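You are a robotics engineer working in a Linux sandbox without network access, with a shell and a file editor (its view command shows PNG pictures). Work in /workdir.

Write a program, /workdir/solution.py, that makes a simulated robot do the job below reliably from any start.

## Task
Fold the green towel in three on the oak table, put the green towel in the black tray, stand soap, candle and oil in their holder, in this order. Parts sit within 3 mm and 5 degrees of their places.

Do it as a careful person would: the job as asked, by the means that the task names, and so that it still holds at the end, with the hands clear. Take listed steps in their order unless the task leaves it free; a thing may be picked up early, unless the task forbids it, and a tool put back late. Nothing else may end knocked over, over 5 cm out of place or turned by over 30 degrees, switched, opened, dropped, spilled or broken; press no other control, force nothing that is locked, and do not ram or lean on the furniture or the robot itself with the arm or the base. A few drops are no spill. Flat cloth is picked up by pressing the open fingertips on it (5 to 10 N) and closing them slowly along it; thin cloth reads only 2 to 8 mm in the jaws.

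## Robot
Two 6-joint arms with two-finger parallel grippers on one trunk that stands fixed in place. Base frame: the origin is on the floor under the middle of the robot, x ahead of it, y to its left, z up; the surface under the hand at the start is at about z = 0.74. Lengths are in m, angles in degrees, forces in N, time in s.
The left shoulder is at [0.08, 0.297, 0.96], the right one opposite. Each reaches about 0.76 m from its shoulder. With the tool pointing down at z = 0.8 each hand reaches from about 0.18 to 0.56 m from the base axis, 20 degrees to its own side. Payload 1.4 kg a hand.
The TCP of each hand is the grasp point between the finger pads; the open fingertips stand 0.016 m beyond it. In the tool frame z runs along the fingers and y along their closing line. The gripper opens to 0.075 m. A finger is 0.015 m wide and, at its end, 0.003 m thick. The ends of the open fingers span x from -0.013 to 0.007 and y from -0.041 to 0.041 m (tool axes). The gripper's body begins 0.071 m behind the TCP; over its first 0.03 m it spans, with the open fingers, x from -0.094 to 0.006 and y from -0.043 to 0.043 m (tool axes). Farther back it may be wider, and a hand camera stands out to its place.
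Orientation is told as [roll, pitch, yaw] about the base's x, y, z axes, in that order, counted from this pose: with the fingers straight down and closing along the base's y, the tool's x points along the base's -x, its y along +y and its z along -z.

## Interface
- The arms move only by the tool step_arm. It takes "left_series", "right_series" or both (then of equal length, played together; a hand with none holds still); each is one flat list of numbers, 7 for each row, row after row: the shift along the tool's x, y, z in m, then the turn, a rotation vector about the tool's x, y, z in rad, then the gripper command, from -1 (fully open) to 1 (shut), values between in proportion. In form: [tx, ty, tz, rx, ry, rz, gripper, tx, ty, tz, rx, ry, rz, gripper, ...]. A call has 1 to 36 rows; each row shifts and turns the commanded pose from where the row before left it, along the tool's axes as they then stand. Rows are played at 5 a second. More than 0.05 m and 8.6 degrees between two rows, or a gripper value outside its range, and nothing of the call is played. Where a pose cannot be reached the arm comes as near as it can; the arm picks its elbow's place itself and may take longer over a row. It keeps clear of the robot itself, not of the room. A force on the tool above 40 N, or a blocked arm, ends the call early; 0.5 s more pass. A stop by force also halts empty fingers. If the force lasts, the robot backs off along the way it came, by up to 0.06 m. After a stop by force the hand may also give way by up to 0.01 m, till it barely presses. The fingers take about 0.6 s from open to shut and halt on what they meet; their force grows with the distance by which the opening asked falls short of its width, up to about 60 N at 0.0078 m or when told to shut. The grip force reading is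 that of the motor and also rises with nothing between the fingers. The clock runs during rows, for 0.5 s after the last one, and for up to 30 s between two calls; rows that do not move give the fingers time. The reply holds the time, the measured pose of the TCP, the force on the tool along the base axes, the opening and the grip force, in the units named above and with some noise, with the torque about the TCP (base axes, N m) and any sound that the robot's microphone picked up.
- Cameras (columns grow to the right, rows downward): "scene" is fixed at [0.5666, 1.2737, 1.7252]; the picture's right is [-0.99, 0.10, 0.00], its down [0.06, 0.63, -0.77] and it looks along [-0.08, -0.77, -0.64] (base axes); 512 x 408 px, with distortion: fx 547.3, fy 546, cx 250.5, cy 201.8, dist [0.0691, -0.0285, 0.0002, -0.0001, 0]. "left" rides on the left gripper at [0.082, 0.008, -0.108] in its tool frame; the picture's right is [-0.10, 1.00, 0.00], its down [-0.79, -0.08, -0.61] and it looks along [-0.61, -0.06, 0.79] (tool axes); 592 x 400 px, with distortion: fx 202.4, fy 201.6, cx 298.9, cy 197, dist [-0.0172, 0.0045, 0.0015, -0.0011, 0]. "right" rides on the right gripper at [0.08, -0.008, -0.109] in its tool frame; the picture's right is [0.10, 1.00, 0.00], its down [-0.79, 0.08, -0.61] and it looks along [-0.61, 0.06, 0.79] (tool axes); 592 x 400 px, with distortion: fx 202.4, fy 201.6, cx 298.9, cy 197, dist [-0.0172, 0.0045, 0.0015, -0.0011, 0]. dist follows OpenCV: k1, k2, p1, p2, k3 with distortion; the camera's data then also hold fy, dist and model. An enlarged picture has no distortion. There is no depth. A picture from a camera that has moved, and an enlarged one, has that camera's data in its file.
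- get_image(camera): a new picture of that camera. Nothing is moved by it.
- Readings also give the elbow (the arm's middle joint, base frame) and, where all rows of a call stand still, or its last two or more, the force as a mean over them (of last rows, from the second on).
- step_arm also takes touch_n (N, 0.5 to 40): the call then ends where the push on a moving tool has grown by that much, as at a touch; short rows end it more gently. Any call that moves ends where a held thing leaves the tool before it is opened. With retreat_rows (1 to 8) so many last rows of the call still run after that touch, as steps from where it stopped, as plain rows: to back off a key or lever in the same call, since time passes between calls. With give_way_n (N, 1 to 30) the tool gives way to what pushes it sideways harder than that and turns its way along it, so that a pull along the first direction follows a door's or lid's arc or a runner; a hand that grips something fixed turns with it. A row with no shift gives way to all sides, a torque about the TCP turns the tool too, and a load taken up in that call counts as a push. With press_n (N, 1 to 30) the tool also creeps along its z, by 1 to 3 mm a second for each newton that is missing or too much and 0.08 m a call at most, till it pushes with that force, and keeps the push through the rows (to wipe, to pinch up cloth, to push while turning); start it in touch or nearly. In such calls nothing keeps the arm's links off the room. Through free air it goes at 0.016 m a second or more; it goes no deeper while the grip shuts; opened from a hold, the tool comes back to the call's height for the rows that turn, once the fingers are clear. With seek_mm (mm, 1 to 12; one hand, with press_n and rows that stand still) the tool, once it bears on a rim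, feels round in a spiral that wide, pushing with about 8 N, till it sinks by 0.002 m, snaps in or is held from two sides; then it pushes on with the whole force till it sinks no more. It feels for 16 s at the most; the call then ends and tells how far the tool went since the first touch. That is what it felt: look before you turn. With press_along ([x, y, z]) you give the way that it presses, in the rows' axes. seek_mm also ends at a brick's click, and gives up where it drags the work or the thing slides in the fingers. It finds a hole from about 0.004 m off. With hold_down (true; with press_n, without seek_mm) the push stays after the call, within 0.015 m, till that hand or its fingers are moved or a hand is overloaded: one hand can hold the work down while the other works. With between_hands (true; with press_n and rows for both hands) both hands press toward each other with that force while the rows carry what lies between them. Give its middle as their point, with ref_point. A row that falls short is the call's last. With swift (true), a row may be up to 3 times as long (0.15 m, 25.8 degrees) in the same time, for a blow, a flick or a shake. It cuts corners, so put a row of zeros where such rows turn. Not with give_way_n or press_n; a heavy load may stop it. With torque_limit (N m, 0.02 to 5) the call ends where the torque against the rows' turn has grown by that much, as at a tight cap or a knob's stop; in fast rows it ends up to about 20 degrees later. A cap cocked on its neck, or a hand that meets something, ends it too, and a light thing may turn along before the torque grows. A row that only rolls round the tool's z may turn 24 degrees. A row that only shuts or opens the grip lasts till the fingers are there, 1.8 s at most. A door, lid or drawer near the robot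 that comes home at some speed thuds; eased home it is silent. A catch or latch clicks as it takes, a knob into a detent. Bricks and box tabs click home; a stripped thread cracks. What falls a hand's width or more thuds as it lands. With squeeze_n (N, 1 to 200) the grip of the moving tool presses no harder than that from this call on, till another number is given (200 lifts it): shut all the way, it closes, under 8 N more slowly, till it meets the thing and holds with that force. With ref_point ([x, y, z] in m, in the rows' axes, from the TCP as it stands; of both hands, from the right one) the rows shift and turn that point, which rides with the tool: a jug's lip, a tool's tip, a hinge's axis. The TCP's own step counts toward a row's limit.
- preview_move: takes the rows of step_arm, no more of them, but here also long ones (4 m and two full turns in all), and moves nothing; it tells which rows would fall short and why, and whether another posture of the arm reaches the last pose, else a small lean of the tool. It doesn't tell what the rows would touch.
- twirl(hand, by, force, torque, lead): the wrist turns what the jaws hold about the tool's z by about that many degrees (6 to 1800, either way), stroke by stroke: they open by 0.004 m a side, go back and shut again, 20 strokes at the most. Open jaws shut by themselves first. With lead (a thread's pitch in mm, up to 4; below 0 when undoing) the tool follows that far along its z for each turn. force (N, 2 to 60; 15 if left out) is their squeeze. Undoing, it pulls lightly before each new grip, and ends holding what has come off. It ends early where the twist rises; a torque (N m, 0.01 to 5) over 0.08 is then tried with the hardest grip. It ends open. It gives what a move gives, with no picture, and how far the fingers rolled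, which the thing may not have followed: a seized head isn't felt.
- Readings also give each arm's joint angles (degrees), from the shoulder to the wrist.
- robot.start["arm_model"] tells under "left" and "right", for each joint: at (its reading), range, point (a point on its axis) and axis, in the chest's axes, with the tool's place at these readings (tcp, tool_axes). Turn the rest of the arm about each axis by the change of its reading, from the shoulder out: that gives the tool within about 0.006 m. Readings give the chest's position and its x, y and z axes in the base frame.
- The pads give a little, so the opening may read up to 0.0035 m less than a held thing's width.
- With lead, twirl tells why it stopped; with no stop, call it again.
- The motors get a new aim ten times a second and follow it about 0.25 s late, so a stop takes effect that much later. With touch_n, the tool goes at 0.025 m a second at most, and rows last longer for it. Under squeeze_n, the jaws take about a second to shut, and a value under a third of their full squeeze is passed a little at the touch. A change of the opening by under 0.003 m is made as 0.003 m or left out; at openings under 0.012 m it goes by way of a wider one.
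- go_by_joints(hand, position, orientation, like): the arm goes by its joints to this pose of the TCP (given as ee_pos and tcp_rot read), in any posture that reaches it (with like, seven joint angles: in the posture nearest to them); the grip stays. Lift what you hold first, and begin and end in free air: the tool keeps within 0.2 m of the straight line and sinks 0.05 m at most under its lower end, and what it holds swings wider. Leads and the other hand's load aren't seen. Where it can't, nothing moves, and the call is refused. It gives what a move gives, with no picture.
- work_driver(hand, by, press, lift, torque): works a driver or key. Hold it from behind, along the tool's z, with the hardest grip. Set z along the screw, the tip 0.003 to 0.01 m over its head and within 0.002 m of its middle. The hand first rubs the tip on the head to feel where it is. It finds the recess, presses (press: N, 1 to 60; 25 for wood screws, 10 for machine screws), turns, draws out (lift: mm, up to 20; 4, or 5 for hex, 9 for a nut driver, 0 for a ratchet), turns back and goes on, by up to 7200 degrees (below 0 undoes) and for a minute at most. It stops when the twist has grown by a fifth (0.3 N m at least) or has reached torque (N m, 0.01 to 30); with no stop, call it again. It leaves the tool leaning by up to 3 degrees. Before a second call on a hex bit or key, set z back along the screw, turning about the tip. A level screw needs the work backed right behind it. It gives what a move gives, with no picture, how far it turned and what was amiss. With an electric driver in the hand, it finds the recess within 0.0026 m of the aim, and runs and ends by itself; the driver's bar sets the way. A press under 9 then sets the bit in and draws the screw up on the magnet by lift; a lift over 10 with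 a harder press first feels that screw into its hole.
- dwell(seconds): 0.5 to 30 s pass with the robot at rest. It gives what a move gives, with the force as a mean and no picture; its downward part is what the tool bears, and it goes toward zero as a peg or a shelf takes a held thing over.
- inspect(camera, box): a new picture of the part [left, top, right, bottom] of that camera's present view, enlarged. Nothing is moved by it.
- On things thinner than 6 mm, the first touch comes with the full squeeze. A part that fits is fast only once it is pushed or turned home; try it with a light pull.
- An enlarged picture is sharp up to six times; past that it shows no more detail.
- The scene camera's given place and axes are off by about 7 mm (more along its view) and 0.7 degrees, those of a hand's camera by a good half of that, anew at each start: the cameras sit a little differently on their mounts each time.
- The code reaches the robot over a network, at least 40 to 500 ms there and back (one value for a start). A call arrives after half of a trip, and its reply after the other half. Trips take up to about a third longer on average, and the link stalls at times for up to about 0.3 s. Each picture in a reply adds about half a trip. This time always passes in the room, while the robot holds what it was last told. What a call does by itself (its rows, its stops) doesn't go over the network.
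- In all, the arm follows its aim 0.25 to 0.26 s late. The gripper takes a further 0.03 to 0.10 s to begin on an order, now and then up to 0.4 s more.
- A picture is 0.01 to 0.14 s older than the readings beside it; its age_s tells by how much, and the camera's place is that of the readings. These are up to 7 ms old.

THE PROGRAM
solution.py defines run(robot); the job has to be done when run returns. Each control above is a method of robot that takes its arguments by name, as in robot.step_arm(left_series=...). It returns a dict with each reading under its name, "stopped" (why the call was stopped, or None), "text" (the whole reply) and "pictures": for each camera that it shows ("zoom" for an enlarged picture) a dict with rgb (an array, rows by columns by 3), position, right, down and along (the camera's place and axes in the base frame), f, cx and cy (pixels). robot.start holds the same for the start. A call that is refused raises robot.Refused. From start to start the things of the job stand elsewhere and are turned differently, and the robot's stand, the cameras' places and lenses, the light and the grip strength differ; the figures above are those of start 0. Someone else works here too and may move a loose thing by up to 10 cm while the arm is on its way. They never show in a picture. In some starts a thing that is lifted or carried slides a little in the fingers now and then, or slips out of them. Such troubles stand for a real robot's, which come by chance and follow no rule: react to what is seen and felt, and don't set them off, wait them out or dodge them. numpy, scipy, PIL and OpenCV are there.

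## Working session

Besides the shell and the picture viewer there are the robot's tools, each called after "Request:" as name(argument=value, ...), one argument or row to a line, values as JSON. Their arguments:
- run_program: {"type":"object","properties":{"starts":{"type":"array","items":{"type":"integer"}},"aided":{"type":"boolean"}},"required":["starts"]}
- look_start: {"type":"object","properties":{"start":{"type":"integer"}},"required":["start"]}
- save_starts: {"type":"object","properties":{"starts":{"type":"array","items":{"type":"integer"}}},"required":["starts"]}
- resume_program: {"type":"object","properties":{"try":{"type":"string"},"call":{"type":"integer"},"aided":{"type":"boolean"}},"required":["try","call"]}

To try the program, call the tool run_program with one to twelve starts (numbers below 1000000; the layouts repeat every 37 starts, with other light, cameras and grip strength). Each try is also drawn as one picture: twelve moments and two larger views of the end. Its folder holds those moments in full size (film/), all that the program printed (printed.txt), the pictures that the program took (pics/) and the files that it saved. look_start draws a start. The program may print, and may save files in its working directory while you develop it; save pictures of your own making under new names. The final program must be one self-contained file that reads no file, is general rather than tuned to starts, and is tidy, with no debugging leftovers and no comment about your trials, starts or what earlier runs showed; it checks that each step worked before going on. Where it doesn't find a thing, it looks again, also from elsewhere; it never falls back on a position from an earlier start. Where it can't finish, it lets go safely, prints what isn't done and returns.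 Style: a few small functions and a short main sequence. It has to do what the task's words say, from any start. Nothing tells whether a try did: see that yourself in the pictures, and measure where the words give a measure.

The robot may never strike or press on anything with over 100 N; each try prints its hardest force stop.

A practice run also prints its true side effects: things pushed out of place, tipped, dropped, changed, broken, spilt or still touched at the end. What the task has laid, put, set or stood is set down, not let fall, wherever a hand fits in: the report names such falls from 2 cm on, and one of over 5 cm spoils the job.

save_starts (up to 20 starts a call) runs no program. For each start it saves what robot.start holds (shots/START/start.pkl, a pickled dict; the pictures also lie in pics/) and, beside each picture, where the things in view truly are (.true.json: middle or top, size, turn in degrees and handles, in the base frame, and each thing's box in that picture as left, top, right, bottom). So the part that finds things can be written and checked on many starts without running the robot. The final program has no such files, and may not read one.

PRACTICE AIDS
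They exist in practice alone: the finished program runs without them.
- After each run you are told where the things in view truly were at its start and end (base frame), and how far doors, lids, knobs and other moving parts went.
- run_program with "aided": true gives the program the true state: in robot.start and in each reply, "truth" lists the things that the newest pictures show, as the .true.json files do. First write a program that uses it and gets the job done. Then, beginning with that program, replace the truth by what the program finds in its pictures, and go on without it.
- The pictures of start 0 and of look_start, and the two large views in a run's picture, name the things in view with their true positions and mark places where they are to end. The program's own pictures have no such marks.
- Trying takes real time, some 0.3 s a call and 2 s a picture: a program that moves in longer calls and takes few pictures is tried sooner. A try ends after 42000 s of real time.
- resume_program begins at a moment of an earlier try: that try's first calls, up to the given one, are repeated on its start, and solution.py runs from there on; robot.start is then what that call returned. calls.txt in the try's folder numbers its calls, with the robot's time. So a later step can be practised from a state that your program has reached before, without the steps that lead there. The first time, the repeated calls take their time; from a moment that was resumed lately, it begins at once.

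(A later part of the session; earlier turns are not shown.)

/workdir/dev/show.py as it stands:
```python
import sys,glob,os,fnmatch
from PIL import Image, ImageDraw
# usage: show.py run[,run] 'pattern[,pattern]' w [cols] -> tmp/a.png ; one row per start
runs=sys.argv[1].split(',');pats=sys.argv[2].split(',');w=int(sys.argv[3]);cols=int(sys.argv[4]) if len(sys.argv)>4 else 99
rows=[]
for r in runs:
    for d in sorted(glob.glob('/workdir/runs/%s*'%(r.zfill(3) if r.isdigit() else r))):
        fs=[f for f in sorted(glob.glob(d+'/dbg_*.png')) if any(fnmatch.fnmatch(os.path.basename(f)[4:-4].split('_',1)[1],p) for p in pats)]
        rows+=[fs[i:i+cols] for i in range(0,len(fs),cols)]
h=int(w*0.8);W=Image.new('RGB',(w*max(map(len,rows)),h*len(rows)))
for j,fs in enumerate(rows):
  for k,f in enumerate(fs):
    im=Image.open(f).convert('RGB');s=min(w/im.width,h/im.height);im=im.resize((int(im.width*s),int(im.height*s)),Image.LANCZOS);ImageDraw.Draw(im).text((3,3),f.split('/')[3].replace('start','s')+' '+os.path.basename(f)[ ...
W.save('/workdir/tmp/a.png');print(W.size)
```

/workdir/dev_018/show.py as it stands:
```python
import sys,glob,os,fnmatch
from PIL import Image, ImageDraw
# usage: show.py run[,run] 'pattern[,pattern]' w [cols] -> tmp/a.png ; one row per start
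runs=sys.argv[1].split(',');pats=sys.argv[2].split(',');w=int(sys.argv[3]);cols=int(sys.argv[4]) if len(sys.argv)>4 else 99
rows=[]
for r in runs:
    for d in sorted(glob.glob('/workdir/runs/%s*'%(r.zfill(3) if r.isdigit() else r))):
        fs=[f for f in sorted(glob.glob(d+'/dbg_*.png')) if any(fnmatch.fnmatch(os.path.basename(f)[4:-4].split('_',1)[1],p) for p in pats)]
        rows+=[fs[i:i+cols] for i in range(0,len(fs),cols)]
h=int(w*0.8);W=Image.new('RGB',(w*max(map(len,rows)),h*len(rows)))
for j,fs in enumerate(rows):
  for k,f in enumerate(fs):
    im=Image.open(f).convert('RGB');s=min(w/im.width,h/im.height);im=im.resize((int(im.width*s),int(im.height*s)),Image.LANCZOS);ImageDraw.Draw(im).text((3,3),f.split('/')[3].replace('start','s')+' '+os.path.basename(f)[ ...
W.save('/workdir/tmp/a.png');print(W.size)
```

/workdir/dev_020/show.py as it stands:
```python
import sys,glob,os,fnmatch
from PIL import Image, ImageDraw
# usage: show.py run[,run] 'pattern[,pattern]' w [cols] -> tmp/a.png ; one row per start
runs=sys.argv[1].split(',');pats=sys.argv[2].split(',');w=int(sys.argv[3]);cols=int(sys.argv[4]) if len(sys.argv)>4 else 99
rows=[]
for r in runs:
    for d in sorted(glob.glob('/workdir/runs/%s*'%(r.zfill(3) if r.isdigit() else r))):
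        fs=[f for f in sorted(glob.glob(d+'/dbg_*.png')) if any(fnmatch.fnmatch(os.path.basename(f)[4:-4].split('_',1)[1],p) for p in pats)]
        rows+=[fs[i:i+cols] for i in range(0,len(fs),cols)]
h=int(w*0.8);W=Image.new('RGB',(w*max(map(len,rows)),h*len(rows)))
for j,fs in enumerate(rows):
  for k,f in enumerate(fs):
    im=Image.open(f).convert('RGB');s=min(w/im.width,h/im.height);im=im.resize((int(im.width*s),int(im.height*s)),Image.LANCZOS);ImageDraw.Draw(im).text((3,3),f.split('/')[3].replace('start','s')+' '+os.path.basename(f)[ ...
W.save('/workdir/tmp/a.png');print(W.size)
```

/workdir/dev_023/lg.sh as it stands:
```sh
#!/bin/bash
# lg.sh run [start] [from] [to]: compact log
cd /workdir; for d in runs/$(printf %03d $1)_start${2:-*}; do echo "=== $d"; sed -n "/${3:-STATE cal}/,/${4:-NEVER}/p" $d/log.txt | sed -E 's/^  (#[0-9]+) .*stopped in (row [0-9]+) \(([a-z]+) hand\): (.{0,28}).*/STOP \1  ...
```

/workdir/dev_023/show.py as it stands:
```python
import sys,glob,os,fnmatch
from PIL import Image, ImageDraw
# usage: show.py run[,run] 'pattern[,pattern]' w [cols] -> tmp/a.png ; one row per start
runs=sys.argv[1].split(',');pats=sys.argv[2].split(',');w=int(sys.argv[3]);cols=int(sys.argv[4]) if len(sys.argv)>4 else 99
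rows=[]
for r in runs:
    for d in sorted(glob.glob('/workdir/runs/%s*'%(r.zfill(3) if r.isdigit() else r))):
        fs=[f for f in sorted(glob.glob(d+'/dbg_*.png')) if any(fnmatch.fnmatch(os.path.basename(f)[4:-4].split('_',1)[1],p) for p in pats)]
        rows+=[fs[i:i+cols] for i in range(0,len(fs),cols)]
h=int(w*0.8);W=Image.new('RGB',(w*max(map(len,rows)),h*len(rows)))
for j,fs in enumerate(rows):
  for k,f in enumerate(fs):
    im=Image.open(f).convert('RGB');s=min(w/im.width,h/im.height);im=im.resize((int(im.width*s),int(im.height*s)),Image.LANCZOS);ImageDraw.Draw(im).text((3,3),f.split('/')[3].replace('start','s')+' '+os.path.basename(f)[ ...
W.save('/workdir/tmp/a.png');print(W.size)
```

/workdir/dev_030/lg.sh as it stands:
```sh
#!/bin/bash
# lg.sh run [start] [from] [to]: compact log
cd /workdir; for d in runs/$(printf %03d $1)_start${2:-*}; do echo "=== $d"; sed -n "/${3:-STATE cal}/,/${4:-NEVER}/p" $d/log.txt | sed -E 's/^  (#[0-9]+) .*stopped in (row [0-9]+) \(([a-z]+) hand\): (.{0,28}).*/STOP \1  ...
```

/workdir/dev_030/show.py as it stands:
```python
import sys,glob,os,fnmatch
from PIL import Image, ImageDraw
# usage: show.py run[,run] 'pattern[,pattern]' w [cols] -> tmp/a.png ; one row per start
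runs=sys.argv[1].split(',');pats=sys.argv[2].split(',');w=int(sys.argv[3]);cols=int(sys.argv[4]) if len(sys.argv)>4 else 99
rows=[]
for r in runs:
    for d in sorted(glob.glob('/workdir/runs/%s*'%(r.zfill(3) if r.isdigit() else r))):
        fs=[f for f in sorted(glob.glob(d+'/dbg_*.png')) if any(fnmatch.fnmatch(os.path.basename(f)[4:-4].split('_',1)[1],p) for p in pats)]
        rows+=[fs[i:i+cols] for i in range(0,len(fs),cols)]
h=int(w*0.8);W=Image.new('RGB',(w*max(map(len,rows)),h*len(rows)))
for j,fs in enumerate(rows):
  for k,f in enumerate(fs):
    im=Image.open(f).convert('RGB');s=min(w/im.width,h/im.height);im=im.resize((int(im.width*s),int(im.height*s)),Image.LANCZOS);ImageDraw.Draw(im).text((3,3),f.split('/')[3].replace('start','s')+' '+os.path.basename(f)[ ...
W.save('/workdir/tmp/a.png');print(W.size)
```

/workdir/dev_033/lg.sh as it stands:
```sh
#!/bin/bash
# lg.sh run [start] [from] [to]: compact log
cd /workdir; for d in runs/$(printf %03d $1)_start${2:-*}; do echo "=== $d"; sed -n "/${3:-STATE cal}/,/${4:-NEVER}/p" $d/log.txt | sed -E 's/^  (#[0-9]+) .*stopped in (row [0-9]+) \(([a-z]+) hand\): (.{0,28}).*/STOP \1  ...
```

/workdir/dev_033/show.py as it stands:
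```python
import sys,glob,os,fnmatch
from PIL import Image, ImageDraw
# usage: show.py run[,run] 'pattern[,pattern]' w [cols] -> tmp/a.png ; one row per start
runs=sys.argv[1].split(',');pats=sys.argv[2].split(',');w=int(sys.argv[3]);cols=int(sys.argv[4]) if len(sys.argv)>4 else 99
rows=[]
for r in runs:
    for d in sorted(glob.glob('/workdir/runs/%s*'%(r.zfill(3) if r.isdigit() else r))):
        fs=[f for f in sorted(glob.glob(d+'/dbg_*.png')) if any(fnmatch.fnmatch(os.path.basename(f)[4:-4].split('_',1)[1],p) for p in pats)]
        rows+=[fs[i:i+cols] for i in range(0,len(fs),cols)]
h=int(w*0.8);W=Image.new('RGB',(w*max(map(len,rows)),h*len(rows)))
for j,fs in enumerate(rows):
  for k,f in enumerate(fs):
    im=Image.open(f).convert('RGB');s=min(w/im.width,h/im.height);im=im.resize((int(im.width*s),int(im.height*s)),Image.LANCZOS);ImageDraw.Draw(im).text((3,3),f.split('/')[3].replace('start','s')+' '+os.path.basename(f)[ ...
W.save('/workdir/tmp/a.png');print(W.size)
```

Request:
run_program(
  starts=[3,10,12,15,16,19,24,26,28,29,30,36],
  aided=true,
)

```text
start 3: the program ran to its end; ended at 274 s after 144 calls; force stops 0; side effects: none; picture: runs/035_start3/film.png
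truly, at the start (base frame, m): green towel middle [0.495, 0.007, 0.765], its own corners [[0.396, 0.096, 0.749], [0.494, 0.068, 0.743], [0.59, -0.105, 0.757], [0.513, 0.061, 0.745]], 22% lying open; oak table top [0.585, -0.03, 0.74], turned 90.0 degrees; guest tray top [0.56, -0.461, 0.745], turned -98.0 degrees; stone holder middle [0.607, 0.215, 0.755], turned 162.0 degrees; guest soap middle [0.36, 0.471, 0.77], turned -100.0 degrees; votive candle middle [0.47, 0.422, 0.767], turned 140.0 degrees; bath oil middle [0.326, 0.18, 0.782], turned 167.0 degrees
truly, at the end (base frame, m): green towel middle [0.556, -0.462, 0.754], its own corners [[0.724, -0.435, 0.759], [0.444, -0.369, 0.759], [0.406, -0.512, 0.755], [0.702, -0.525, 0.75]], 37% lying open; oak table top [0.585, -0.03, 0.74], turned 90.0 degrees; guest tray top [0.56, -0.461, 0.745], turned -98.0 degrees; stone holder middle [0.607, 0.215, 0.755], turned 162.0 degrees; guest soap middle [0.36, 0.471, 0.77], turned -100.0 degrees; votive candle middle [0.47, 0.422, 0.767], turned 140.0 degrees; bath oil middle [0.326, 0.18, 0.782], turned 167.0 degrees; black tray middle [0.56, -0.461, 0.751], turned -98.0 degrees

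start 10: the program ran to its end; ended at 281 s after 149 calls; force stops 0; side effects: none; picture: runs/035_start10/film.png
truly, at the start (base frame, m): green towel middle [0.401, -0.114, 0.768], its own corners [[0.36, 0.003, 0.743], [0.426, -0.079, 0.743], [0.443, -0.258, 0.744], [0.422, -0.063, 0.743]], 20% lying open; oak table top [0.535, -0.08, 0.74], turned 90.0 degrees; guest tray top [0.49, -0.521, 0.745], turned -82.0 degrees; stone holder middle [0.521, 0.131, 0.755], turned 88.0 degrees; guest soap middle [0.563, 0.296, 0.77], turned -6.0 degrees; votive candle middle [0.375, 0.419, 0.767], turned -61.0 degrees; bath oil middle [0.279, 0.32, 0.782], turned -113.0 degrees
truly, at the end (base frame, m): green towel middle [0.407, -0.541, 0.767], its own corners [[0.415, -0.5, 0.784], [0.541, -0.497, 0.748], [0.468, -0.582, 0.749], [0.354, -0.608, 0.815]], 21% lying open; oak table top [0.535, -0.08, 0.74], turned 90.0 degrees; guest tray top [0.49, -0.521, 0.745], turned -82.0 degrees; stone holder middle [0.521, 0.131, 0.755], turned 88.0 degrees; guest soap middle [0.563, 0.296, 0.77], turned -6.0 degrees; votive candle middle [0.375, 0.419, 0.767], turned -61.0 degrees; bath oil middle [0.279, 0.32, 0.782], turned -113.0 degrees; black tray middle [0.49, -0.521, 0.751], turned -82.0 degrees

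start 12: the program ran to its end; ended at 271 s after 139 calls; force stops 0; side effects: none; picture: runs/035_start12/film.png
truly, at the start (base frame, m): green towel middle [0.524, -0.047, 0.769], its own corners [[0.459, 0.063, 0.743], [0.543, -0.007, 0.743], [0.587, -0.179, 0.743], [0.603, -0.001, 0.744]], 19% lying open; oak table top [0.535, -0.08, 0.74], turned 90.0 degrees; guest tray top [0.466, -0.406, 0.745], turned -83.0 degrees; stone holder middle [0.476, 0.332, 0.755], turned -138.0 degrees; guest soap middle [0.291, 0.345, 0.77], turned 80.0 degrees; votive candle middle [0.333, 0.243, 0.767], turned -171.0 degrees; bath oil middle [0.349, 0.348, 0.782], turned 150.0 degrees
truly, at the end (base frame, m): green towel middle [0.467, -0.408, 0.754], its own corners [[0.305, -0.452, 0.748], [0.548, -0.409, 0.748], [0.626, -0.34, 0.748], [0.331, -0.345, 0.76]], 39% lying open; oak table top [0.535, -0.08, 0.74], turned 90.0 degrees; guest tray top [0.466, -0.406, 0.745], turned -83.0 degrees; stone holder middle [0.476, 0.332, 0.755], turned -138.0 degrees; guest soap middle [0.291, 0.345, 0.77], turned 80.0 degrees; votive candle middle [0.333, 0.243, 0.767], turned -171.0 degrees; bath oil middle [0.349, 0.348, 0.782], turned 150.0 degrees; black tray middle [0.466, -0.406, 0.751], turned -83.0 degrees

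start 15: the program ran to its end; ended at 238 s after 130 calls; force stops 0; side effects: guest towel is still touched; picture: runs/035_start15/film.png
truly, at the start (base frame, m): green towel middle [0.486, 0.015, 0.765], its own corners [[0.394, 0.092, 0.747], [0.473, 0.072, 0.743], [0.604, -0.083, 0.746], [0.472, 0.066, 0.748]], 20% lying open; oak table top [0.585, -0.03, 0.74], turned 90.0 degrees; guest tray top [0.518, -0.371, 0.745], turned -89.0 degrees; stone holder middle [0.476, 0.241, 0.755], turned -175.0 degrees; guest soap middle [0.312, 0.435, 0.77], turned 80.0 degrees; votive candle middle [0.431, 0.357, 0.767], turned 164.0 degrees; bath oil middle [0.523, 0.363, 0.782], turned -167.0 degrees
truly, at the end (base frame, m): green towel middle [0.361, -0.012, 0.833], its own corners [[0.341, -0.181, 0.852], [0.391, -0.05, 0.743], [0.379, 0.147, 0.797], [0.469, 0.041, 0.745]], 22% lying open; oak table top [0.585, -0.03, 0.74], turned 90.0 degrees; guest tray top [0.518, -0.371, 0.745], turned -89.0 degrees; stone holder middle [0.476, 0.241, 0.755], turned -175.0 degrees; guest soap middle [0.312, 0.435, 0.77], turned 80.0 degrees; votive candle middle [0.431, 0.357, 0.767], turned 164.0 degrees; bath oil middle [0.523, 0.363, 0.782], turned -167.0 degrees; black tray middle [0.518, -0.371, 0.751], turned -89.0 degrees

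start 16: the program ran to its end; ended at 304 s after 144 calls; force stops 0; side effects: none; picture: runs/035_start16/film.png
truly, at the start (base frame, m): green towel middle [0.402, -0.013, 0.768], its own corners [[0.291, 0.049, 0.747], [0.392, 0.048, 0.742], [0.529, -0.086, 0.743], [0.395, 0.051, 0.764]], 18% lying open; guest tray top [0.415, -0.427, 0.745], turned -93.0 degrees; stone holder middle [0.621, 0.27, 0.755], turned 11.0 degrees; guest soap middle [0.254, 0.446, 0.77], turned -29.0 degrees; votive candle middle [0.433, 0.455, 0.767], turned -173.0 degrees; bath oil middle [0.279, 0.336, 0.782], turned -2.0 degrees
truly, at the end (base frame, m): green towel middle [0.407, -0.432, 0.754], its own corners [[0.291, -0.344, 0.768], [0.582, -0.411, 0.766], [0.551, -0.504, 0.753], [0.254, -0.483, 0.756]], 37% lying open; oak table top [0.485, -0.03, 0.74], turned 90.0 degrees; guest tray top [0.415, -0.427, 0.745], turned -93.0 degrees; stone holder middle [0.621, 0.27, 0.755], turned 11.0 degrees; guest soap middle [0.254, 0.446, 0.77], turned -29.0 degrees; votive candle middle [0.433, 0.455, 0.767], turned -173.0 degrees; bath oil middle [0.279, 0.336, 0.782], turned -2.0 degrees; black tray middle [0.415, -0.427, 0.751], turned -93.0 degrees

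start 19: the program ran to its end; ended at 257 s after 139 calls; force stops 0; side effects: none; picture: runs/035_start19/film.png
truly, at the start (base frame, m): green towel middle [0.542, 0.024, 0.771], its own corners [[0.433, 0.098, 0.744], [0.535, 0.091, 0.743], [0.67, -0.049, 0.743], [0.543, 0.086, 0.761]], 18% lying open; oak table top [0.535, 0.02, 0.74], turned 90.0 degrees; guest tray top [0.411, -0.373, 0.745], turned -69.0 degrees; stone holder middle [0.498, 0.36, 0.755], turned 26.0 degrees; guest soap middle [0.306, 0.487, 0.77], turned 32.0 degrees; votive candle middle [0.403, 0.526, 0.767], turned 161.0 degrees; bath oil middle [0.297, 0.278, 0.782], turned 68.0 degrees
truly, at the end (base frame, m): green towel middle [0.409, -0.384, 0.753], its own corners [[0.268, -0.355, 0.764], [0.553, -0.289, 0.757], [0.563, -0.401, 0.754], [0.282, -0.489, 0.758]], 37% lying open; oak table top [0.535, 0.02, 0.74], turned 90.0 degrees; guest tray top [0.411, -0.373, 0.745], turned -69.0 degrees; stone holder middle [0.498, 0.36, 0.755], turned 26.0 degrees; guest soap middle [0.306, 0.487, 0.77], turned 32.0 degrees; votive candle middle [0.403, 0.526, 0.767], turned 161.0 degrees; bath oil middle [0.297, 0.278, 0.782], turned 68.0 degrees; black tray middle [0.411, -0.373, 0.751], turned -69.0 degrees

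start 24: the program ran to its end; ended at 281 s after 139 calls; force stops 0; side effects: none; picture: runs/035_start24/film.png
truly, at the start (base frame, m): green towel middle [0.46, 0.047, 0.766], its own corners [[0.345, 0.109, 0.748], [0.44, 0.112, 0.743], [0.586, -0.03, 0.743], [0.456, 0.113, 0.747]], 20% lying open; oak table top [0.485, 0.07, 0.74], turned 90.0 degrees; guest tray top [0.352, -0.344, 0.745], turned -95.0 degrees; stone holder middle [0.45, 0.545, 0.755], turned 66.0 degrees; guest soap middle [0.367, 0.377, 0.77], turned -162.0 degrees; votive candle middle [0.289, 0.521, 0.767], turned 123.0 degrees; bath oil middle [0.2, 0.476, 0.782], turned 176.0 degrees; black tray middle [0.352, -0.344, 0.751], turned -95.0 degrees
truly, at the end (base frame, m): green towel middle [0.347, -0.349, 0.754], its own corners [[0.231, -0.261, 0.768], [0.523, -0.318, 0.757], [0.491, -0.412, 0.755], [0.198, -0.409, 0.762]], 37% lying open; oak table top [0.485, 0.07, 0.74], turned 90.0 degrees; guest tray top [0.352, -0.344, 0.745], turned -95.0 degrees; stone holder middle [0.45, 0.545, 0.755], turned 66.0 degrees; guest soap middle [0.367, 0.377, 0.77], turned -162.0 degrees; votive candle middle [0.289, 0.521, 0.767], turned 123.0 degrees; bath oil middle [0.2, 0.476, 0.782], turned 176.0 degrees; black tray middle [0.352, -0.344, 0.751], turned -95.0 degrees

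start 26: the program ran to its end; ended at 243 s after 139 calls; force stops 0; side effects: none; picture: runs/035_start26/film.png
truly, at the start (base frame, m): green towel middle [0.476, -0.023, 0.763], its own corners [[0.377, 0.067, 0.749], [0.475, 0.031, 0.744], [0.567, -0.144, 0.743], [0.505, 0.032, 0.743]], 25% lying open; oak table top [0.485, -0.03, 0.74], turned 90.0 degrees; guest tray top [0.454, -0.39, 0.745], turned -109.0 degrees; stone holder middle [0.53, 0.456, 0.755], turned 40.0 degrees; guest soap middle [0.304, 0.257, 0.77], turned 95.0 degrees; votive candle middle [0.456, 0.267, 0.767], turned 12.0 degrees; bath oil middle [0.391, 0.318, 0.782], turned 170.0 degrees; black pebble middle [0.309, 0.831, 0.748], turned -93.0 degrees
truly, at the end (base frame, m): green towel middle [0.453, -0.388, 0.754], its own corners [[0.366, -0.275, 0.769], [0.626, -0.415, 0.758], [0.582, -0.484, 0.748], [0.298, -0.402, 0.755]], 37% lying open; oak table top [0.485, -0.03, 0.74], turned 90.0 degrees; guest tray top [0.454, -0.39, 0.745], turned -109.0 degrees; stone holder middle [0.53, 0.456, 0.755], turned 40.0 degrees; guest soap middle [0.304, 0.257, 0.77], turned 95.0 degrees; votive candle middle [0.456, 0.267, 0.767], turned 12.0 degrees; bath oil middle [0.391, 0.318, 0.782], turned 170.0 degrees; black tray middle [0.454, -0.39, 0.751], turned -109.0 degrees

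start 28: the program ran to its end; ended at 259 s after 139 calls; force stops 0; side effects: none; picture: runs/035_start28/film.png
truly, at the start (base frame, m): green towel middle [0.514, -0.077, 0.768], its own corners [[0.439, 0.024, 0.748], [0.53, -0.015, 0.743], [0.614, -0.188, 0.743], [0.525, -0.015, 0.761]], 18% lying open; guest tray top [0.5, -0.436, 0.745], turned -100.0 degrees; stone holder middle [0.47, 0.228, 0.755], turned 43.0 degrees; guest soap middle [0.278, 0.403, 0.77], turned -136.0 degrees; votive candle middle [0.387, 0.372, 0.767], turned -126.0 degrees; bath oil middle [0.314, 0.278, 0.782], turned 146.0 degrees; black tray middle [0.5, -0.436, 0.751], turned -100.0 degrees
truly, at the end (base frame, m): green towel middle [0.497, -0.434, 0.754], its own corners [[0.383, -0.342, 0.766], [0.667, -0.415, 0.748], [0.635, -0.516, 0.754], [0.339, -0.476, 0.756]], 38% lying open; oak table top [0.535, -0.08, 0.74], turned 90.0 degrees; guest tray top [0.5, -0.436, 0.745], turned -100.0 degrees; stone holder middle [0.47, 0.228, 0.755], turned 43.0 degrees; guest soap middle [0.278, 0.403, 0.77], turned -136.0 degrees; votive candle middle [0.387, 0.372, 0.767], turned -126.0 degrees; bath oil middle [0.314, 0.278, 0.782], turned 146.0 degrees; black tray middle [0.5, -0.436, 0.751], turned -100.0 degrees

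start 29: the program ran to its end; ended at 98 s after 53 calls; force stops 0; side effects: guest towel is still touched; picture: runs/035_start29/film.png
truly, at the start (base frame, m): green towel middle [0.433, 0.174, 0.769], its own corners [[0.34, 0.258, 0.748], [0.43, 0.236, 0.743], [0.551, 0.085, 0.743], [0.46, 0.244, 0.743]], 18% lying open; oak table top [0.485, 0.17, 0.74], turned 90.0 degrees; guest tray top [0.375, -0.187, 0.745], turned -68.0 degrees; stone holder middle [0.33, 0.415, 0.755], turned -9.0 degrees; guest soap middle [0.407, 0.639, 0.77], turned -24.0 degrees; votive candle middle [0.483, 0.529, 0.767], turned 58.0 degrees; bath oil middle [0.52, 0.645, 0.782], turned 152.0 degrees; black tray middle [0.375, -0.187, 0.751], turned -68.0 degrees
truly, at the end (base frame, m): green towel middle [0.501, 0.009, 0.751], its own corners [[0.305, 0.202, 0.744], [0.591, 0.246, 0.767], [0.69, -0.198, 0.743], [0.474, -0.244, 0.748]], 87% lying open; oak table top [0.485, 0.17, 0.74], turned 90.0 degrees; guest tray top [0.375, -0.187, 0.745], turned -68.0 degrees; stone holder middle [0.33, 0.415, 0.755], turned -9.0 degrees; guest soap middle [0.407, 0.639, 0.77], turned -24.0 degrees; votive candle middle [0.483, 0.529, 0.767], turned 58.0 degrees; bath oil middle [0.52, 0.645, 0.782], turned 152.0 degrees; black tray middle [0.375, -0.187, 0.751], turned -68.0 degrees

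start 30: the program ran to its end; ended at 256 s after 142 calls; force stops 0; side effects: none; picture: runs/035_start30/film.png
truly, at the start (base frame, m): green towel middle [0.492, -0.033, 0.766], its own corners [[0.388, 0.033, 0.751], [0.486, 0.029, 0.743], [0.62, -0.109, 0.743], [0.486, 0.037, 0.743]], 18% lying open; oak table top [0.535, -0.08, 0.74], turned 90.0 degrees; guest tray top [0.413, -0.448, 0.745], turned -85.0 degrees; stone holder middle [0.613, 0.168, 0.755], turned -73.0 degrees; guest soap middle [0.315, 0.2, 0.77], turned -63.0 degrees; votive candle middle [0.312, 0.361, 0.767], turned 130.0 degrees; bath oil middle [0.517, 0.342, 0.782], turned -99.0 degrees; black pebble middle [0.359, 0.781, 0.748], turned -93.0 degrees; red pebble middle [0.445, 0.789, 0.749], turned -95.0 degrees
truly, at the end (base frame, m): green towel middle [0.401, -0.454, 0.754], its own corners [[0.276, -0.381, 0.764], [0.57, -0.4, 0.749], [0.542, -0.513, 0.758], [0.257, -0.525, 0.761]], 36% lying open; oak table top [0.535, -0.08, 0.74], turned 90.0 degrees; guest tray top [0.413, -0.448, 0.745], turned -85.0 degrees; stone holder middle [0.613, 0.168, 0.755], turned -73.0 degrees; guest soap middle [0.315, 0.2, 0.77], turned -63.0 degrees; votive candle middle [0.312, 0.361, 0.767], turned 130.0 degrees; bath oil middle [0.517, 0.342, 0.782], turned -99.0 degrees; black tray middle [0.413, -0.448, 0.751], turned -85.0 degrees

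start 36: the program ran to its end; ended at 250 s after 138 calls; force stops 0; side effects: none; picture: runs/035_start36/film.png
truly, at the start (base frame, m): green towel middle [0.54, 0.005, 0.768], its own corners [[0.471, 0.111, 0.746], [0.547, 0.068, 0.743], [0.608, -0.124, 0.744], [0.574, 0.048, 0.743]], 19% lying open; oak table top [0.535, 0.02, 0.74], turned 90.0 degrees; guest tray top [0.506, -0.349, 0.745], turned -85.0 degrees; stone holder middle [0.546, 0.203, 0.755], turned 82.0 degrees; guest soap middle [0.393, 0.326, 0.77], turned 94.0 degrees; votive candle middle [0.452, 0.396, 0.767], turned 136.0 degrees; bath oil middle [0.634, 0.384, 0.782], turned -65.0 degrees; black pebble middle [0.359, 0.881, 0.748], turned -93.0 degrees; red pebble middle [0.445, 0.889, 0.749], turned -95.0 degrees; black tray middle [0.506, -0.349, 0.751], turned -85.0 degrees
truly, at the end (base frame, m): green towel middle [0.508, -0.343, 0.754], its own corners [[0.338, -0.373, 0.75], [0.62, -0.367, 0.757], [0.663, -0.272, 0.749], [0.372, -0.298, 0.759]], 40% lying open; oak table top [0.535, 0.02, 0.74], turned 90.0 degrees; guest tray top [0.506, -0.349, 0.745], turned -85.0 degrees; stone holder middle [0.546, 0.203, 0.755], turned 82.0 degrees; guest soap middle [0.393, 0.326, 0.77], turned 94.0 degrees; votive candle middle [0.452, 0.396, 0.767], turned 136.0 degrees; bath oil middle [0.634, 0.384, 0.782], turned -65.0 degrees; black tray middle [0.506, -0.349, 0.751], turned -85.0 degrees
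```

```bash
cd /workdir && cp -r dev dev_035; X='STOP|^S |^SLIDE|^HANG|^P r 0 .*c2@[0-9]*$' dev/lg.sh 35 | sed -E 's/(NEAR [.0-9]+ [.0-9]+) [^;]*/\1/g; s/(FIRST [.0-9]+ \[[^]]*\]) [^;]*/\1/g; s/ tilt \[[^]]*\]//g; s/(FAR [.0-9]+) \[[^]]*\]/\1/g' && python dev/show.py 35 'trail,flaps,open,far,first,pack,tray' 220
```

```text
=== runs/035_start10
END [.43 -.04] -116 .24 [-2 -2 1];P l 0 4.2 t 0 w -30 l:c1@33 r:c2@33;FLAP .24;P r 0 3.8 t 12 w 45 l:c1@38 r:c0@33;NEAR .287 .294;PEG [4.6 6.1] .244 l:c1@37 r:c0@23;FAR .289 [[285 133 5] [267 -160 3] [-10 147 17] [-27 -144 20]];PEG [3.8 3.4] .246 l:c1@111 r:c0@121;FIRST .29 [.153 .003];FIRST .294 [.188 -.003];PACK [.3 .174] .97 ([[148 0 3] [-148 0 4] [-150 138 8] [147 141 10]] .35 .78);END 11.8;TRAY [.243 .212] .66 .016 ([[56 0 8] [-56 0 9] [-28 94 44] [-150 70 75]] .21 .823) [8. -85.];DONE False;
=== runs/035_start12
END [.44 .05] -104 .26 [5 -3 1];P l 0 3.9 t 0 w -45 l:c1@36 r:c2@29;FLAP .256;P r 0 3.9 t 0 w 45 l:c1@33 r:c0@29;NEAR .228 .282;PEG [7.5 6.6] .233 l:c1@42 r:c0@36;FAR .288 [[194 147 8] [206 -149 3] [-39 151 14] [-39 -141 15]];PEG [3.6 4.2] .244 l:c1@65 r:c0@66;FIRST .286 [.207 -.005];PACK [.3 .188] .96 ([[147 0 3] [-147 0 3] [-153 118 14] [141 111 17]] .39 .763);END 12.6;TRAY [.334 .192] .88 -.009 ([[123 0 8] [-123 0 8] [-212 54 8] [79 101 20]] .39 .774) [2. 1.];DONE True;
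=== runs/035_start15
END [.48 .04] -129 .32 [-2 -2 -2];P l 0 4.6 t 16 w -60 l:c1@26 r:c2@38;FLAP .282;P r 0 3.9 t 0 w 45 l:c1@31 r:c0@27;NEAR .282 .29;PEG [3.9 6.9] .24 l:c1@42 r:c0@30;FAR .292 [[229 111 5] [178 -180 4] [-33 134 14] [-37 -143 15]];PEG [3.9 4.6] .244 l:c1@80 r:c0@52;FIRST .0 [.165 .];FIRST .0 [.165 .];FIRST .0 [.165 .];FAILED go the towel's end does not lie down flat ['go' 'fold_towel' 'lay_first_layer'];
=== runs/035_start16
END [.46 -.07] -126 .32 [-1 -6 -5];P l 0 5.5 t 24 w -60 l:c1@23 r:c2@15;FLAP .23;P r 0 5.5 t 0 w 45 l:c1@31 r:c0@27;NEAR .288 .296;PEG [4.3 5.1] .246 l:c1@31 r:c0@31;FAR .288 [[260 161 6] [271 -133 3] [-25 146 20] [-36 -145 15]];PEG [5.1 4.7] .248 l:c1@112 r:c0@130;FIRST .292 [.188 -.002];PACK [.3 .178] .94 ([[148 0 3] [-148 0 3] [-153 140 9] [144 141 10]] .36 .787);END 11.3;TRAY [.345 .189] .85 .005 ([[149 0 13] [-149 0 16] [173 95 26] [-122 141 28]] .37 .768) [5. -8.];DONE False;
=== runs/035_start19
END [.45 .06] -119 .3 [-3 -1 0];P l 0 5.0 t 0 w -45 l:c1@36 r:c2@27;FLAP .256;P r 0 5.0 t 4 w 45 l:c1@37 r:c0@29;NEAR .285 .3;PEG [4.3 5.0] .25 l:c1@25 r:c0@30;FAR .29 [[230 187 8] [266 -106 3] [-56 137 13] [-35 -143 16]];PEG [3.7 4.7] .246 l:c1@111 r:c0@124;FIRST .287 [.159 .003];PACK [.302 .179] .93 ([[144 0 3] [-144 0 3] [-152 145 9] [146 137 10]] .35 .789);END 12.7;TRAY [.338 .194] .86 .007 ([[56 0 14] [-56 0 17] [119 288 18] [-16 290 24]] .37 .771) [10. -6.];DONE False;
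=== runs/035_start24
END [.47 .07] -124 .31 [-2 -1 0];P l 0 3.7 t 0 w -45 l:c1@36 r:c2@21;FLAP .264;P r 0 4.6 t 4 w 45 l:c1@34 r:c0@29;NEAR .294 .296;PEG [3.9 5.6] .246 l:c1@35 r:c0@29;FAR .29 [[270 157 5] [279 -138 3] [-24 147 17] [-31 -144 19]];PEG [3.9 4.6] .248 l:c1@114 r:c0@131;FIRST .294 [.151 .012];PACK [.299 .178] .95 ([[147 0 3] [-147 0 3] [-151 136 8] [146 144 9]] .35 .776);END 11.1;TRAY [.336 .194] .85 .001 ([[50 0 15] [-50 0 17] [141 278 22] [-10 295 28]] .37 .769) [5. -5.];DONE False;
=== runs/035_start26
END [.43 .06] -113 .28 [-4 -3 0];P l 0 4.2 t 0 w -45 l:c1@37 r:c2@33;FLAP .181;P r 0 5.3 t 12 w 45 l:c1@39 r:c0@32;NEAR .29 .298;PEG [4.3 4.1] .248 l:c1@30 r:c0@22;FAR .294 [[237 160 6] [248 -136 3] [-41 142 15] [-26 -143 17]];PEG [3.7 3.8] .248 l:c1@103 r:c0@99;FIRST .293 [.162 .006];PACK [.311 .178] .92 ([[145 0 3] [-145 0 3] [-161 119 8] [136 142 10]] .35 .77);END 13.2;TRAY [.34 .186] .89 -.002 ([[148 0 8] [-148 0 15] [171 78 18] [-118 141 29]] .37 .769) [-2. -2.];DONE False;
=== runs/035_start28
END [.46 .03] -127 .29 [-2 -3 1];P l 0 3.9 t 4 w -45 l:c1@34 r:c2@30;FLAP .265;P r 0 4.9 t 12 w 45 l:c1@34 r:c0@35;NEAR .28 .294;PEG [6.2 3.9] .244 l:c1@26 r:c0@32;FAR .292 [[199 210 8] [265 -80 3] [-27 148 15] [-28 -146 14]];PEG [4.7 3.9] .246 l:c1@62 r:c0@123;FIRST .292 [.189 .004];PACK [.299 .179] .95 ([[146 0 3] [-146 0 7] [-154 144 9] [144 141 9]] .36 .776);END 11.4;TRAY [.331 .199] .87 -.005 ([[53 0 8] [-53 0 14] [-104 294 16] [37 293 26]] .38 .768) [-1. -3.];DONE True;
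=== runs/035_start29
END [.43 .15] -122 .3 [-4 0 -2];P l 0 4.0 t 0 w -45 l:c1@39 r:c2@17;FLAP .262;FAILED go a hand did not get where it was sent ['go' 'fold_towel' 'spread_out' 'take_short_edge' 'pinch_tip' 'move'];
=== runs/035_start3
END [.37 .04] -106 .3 [-3 -7 -12];P l 0 6.9 t 0 w -45 l:c0@40 r:c2@34;FLAP .233;P r 0 4.1 t 0 w 45 l:c0@37 r:c1@27;NEAR .29 .29;PEG [4.6 4.1] .24 l:c0@40 r:c1@30;FAR .289 [[292 114 9] [256 -179 3] [-20 147 19] [-28 -140 18]];PEG [3.7 3.9] .244 l:c0@136 r:c1@114;FIRST .292 [.189 -.007];PACK [.298 .185] .95 ([[149 0 3] [-149 0 5] [151 131 8] [-147 143 9]] .36 .783);END 11.5;TRAY [.335 .184] .88 -.005 ([[148 0 10] [-148 0 15] [-116 145 19] [166 91 19]] .37 .772) [2. -4.];DONE True;
=== runs/035_start30
END [.45 .] -116 .3 [0 -1 1];P l 0 5.6 t 0 w -30 l:c1@28 r:c2@24;FLAP .266;OFF .057;P r 0 5.3 t 8 w 45 l:c1@36 r:c0@31;NEAR .292 .3;PEG [7.4 5.6] .25 l:c1@34 r:c0@25;FAR .292 [[225 183 9] [253 -111 5] [-38 140 19] [-32 -141 15]];PEG [5.0 5.3] .244 l:c1@101 r:c0@114;FIRST .292 [.183 -.003];PACK [.306 .174] .96 ([[148 0 3] [-148 0 3] [-153 137 8] [143 146 9]] .34 .777);END 10.9;TRAY [.332 .194] .85 .005 ([[58 0 9] [-58 0 18] [-138 274 21] [6 290 24]] .36 .773) [5. -12.];DONE True;
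=== runs/035_start36
END [.47 .04] -122 .31 [-5 -1 1];P l 0 5.3 t 12 w -60 l:c1@27 r:c2@40;FLAP .211;P r 0 3.9 t 0 w 45 l:c1@30 r:c0@22;NEAR .286 .288;PEG [5.6 7.0] .238 l:c1@32 r:c0@31;FAR .295 [[191 139 4] [171 -157 6] [4 144 15] [-55 -144 24]];PEG [6.4 7.3] .238 l:c1@32 r:c0@53;FIRST .295 [.208 -.005];PACK [.3 .2] .93 ([[147 0 3] [-147 0 5] [146 104 15] [-151 72 15]] .4 .765);END 11.2;TRAY [.343 .191] .87 -.003 ([[170 0 9] [-170 0 10] [101 78 17] [-115 62 19]] .4 .771) [-6. 3.];DONE False;
(1760, 2112)
```

View /workdir/tmp/a.png

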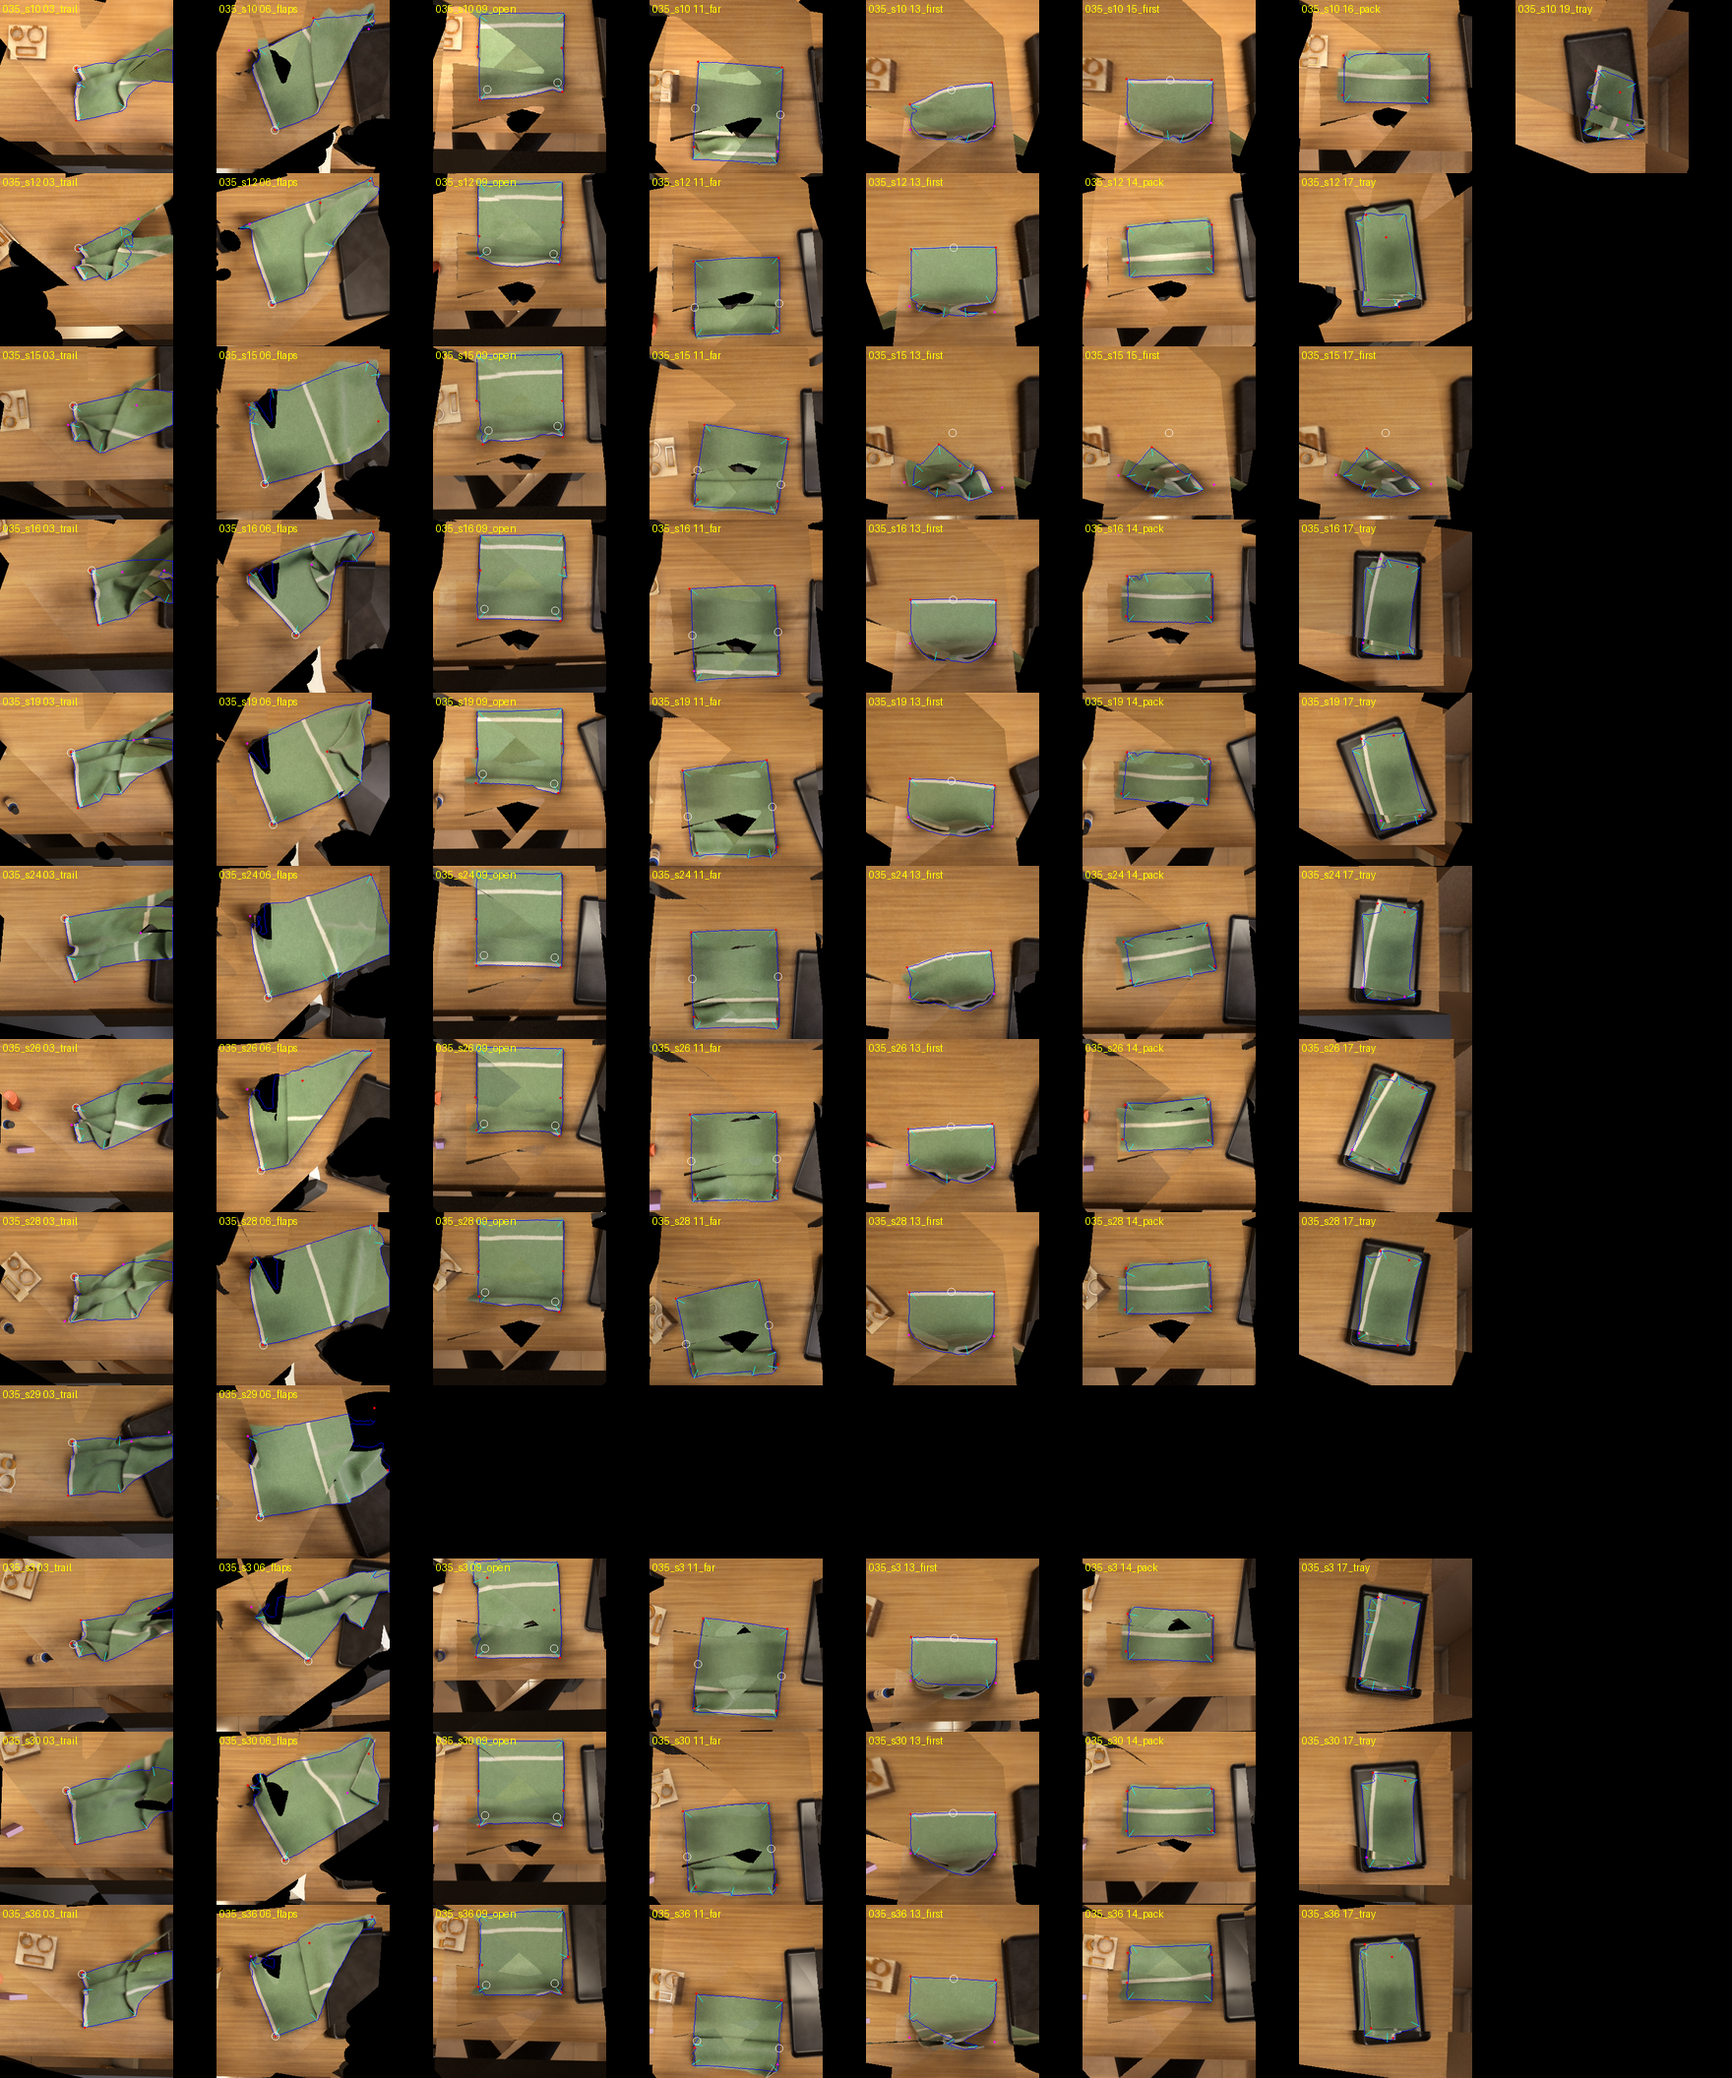

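```bash
cd /workdir && for d in runs/035*; do echo -n "${d#runs/035_} "; grep "^HANG" $d/log.txt | head -3 | sed -E 's/HANG \[\[([^]]*)\], \[([^]]*)\].*/\1 \/ \2 |/; s/,//g' | tr '\n' ' '; echo; done; python dev/show.py 035_start10,035_start16,035_start24 'end,over,side' 500
```

```text
start10 163 143 60 / 143 -140 53 | 304 136 29 / 325 -156 43 | 184 143 77 / 194 -142 31 | 
start12 153 154 52 / 139 -135 53 | 343 156 65 / 314 -140 59 | 201 147 6 / 204 -150 3 | 
start15 165 156 67 / 111 -135 54 | 292 126 41 / 328 -167 61 | 226 32 81 / 187 -24 92 | 
start16 172 135 53 / 153 -156 65 | 330 156 35 / 315 -136 30 | 230 143 34 / 200 -151 41 | 
start19 135 147 51 / 103 -139 56 | 317 178 48 / 331 -110 22 | 191 145 38 / 168 -137 80 | 
start24 121 139 52 / 136 -151 58 | 319 159 30 / 344 -133 26 | 203 142 74 / 252 -142 39 | 
start26 132 153 55 / 129 -140 53 | 308 160 45 / 338 -135 43 | 199 149 38 / 229 -145 38 | 
start28 137 145 49 / 125 -150 50 | 351 206 72 / 337 -87 22 | 228 148 34 / 220 -148 32 | 
start29 
start3 249 107 101 / 152 -121 52 | 361 130 36 / 307 -157 41 | 217 149 32 / 213 -148 34 | 
start30 128 132 55 / 150 -155 55 | 303 166 61 / 354 -124 46 | 214 147 39 / 216 -149 35 | 
start36 133 139 51 / 152 -153 55 | 325 149 63 / 310 -145 64 | 243 142 27 / 240 -152 37 | 
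(1500, 1200)
```

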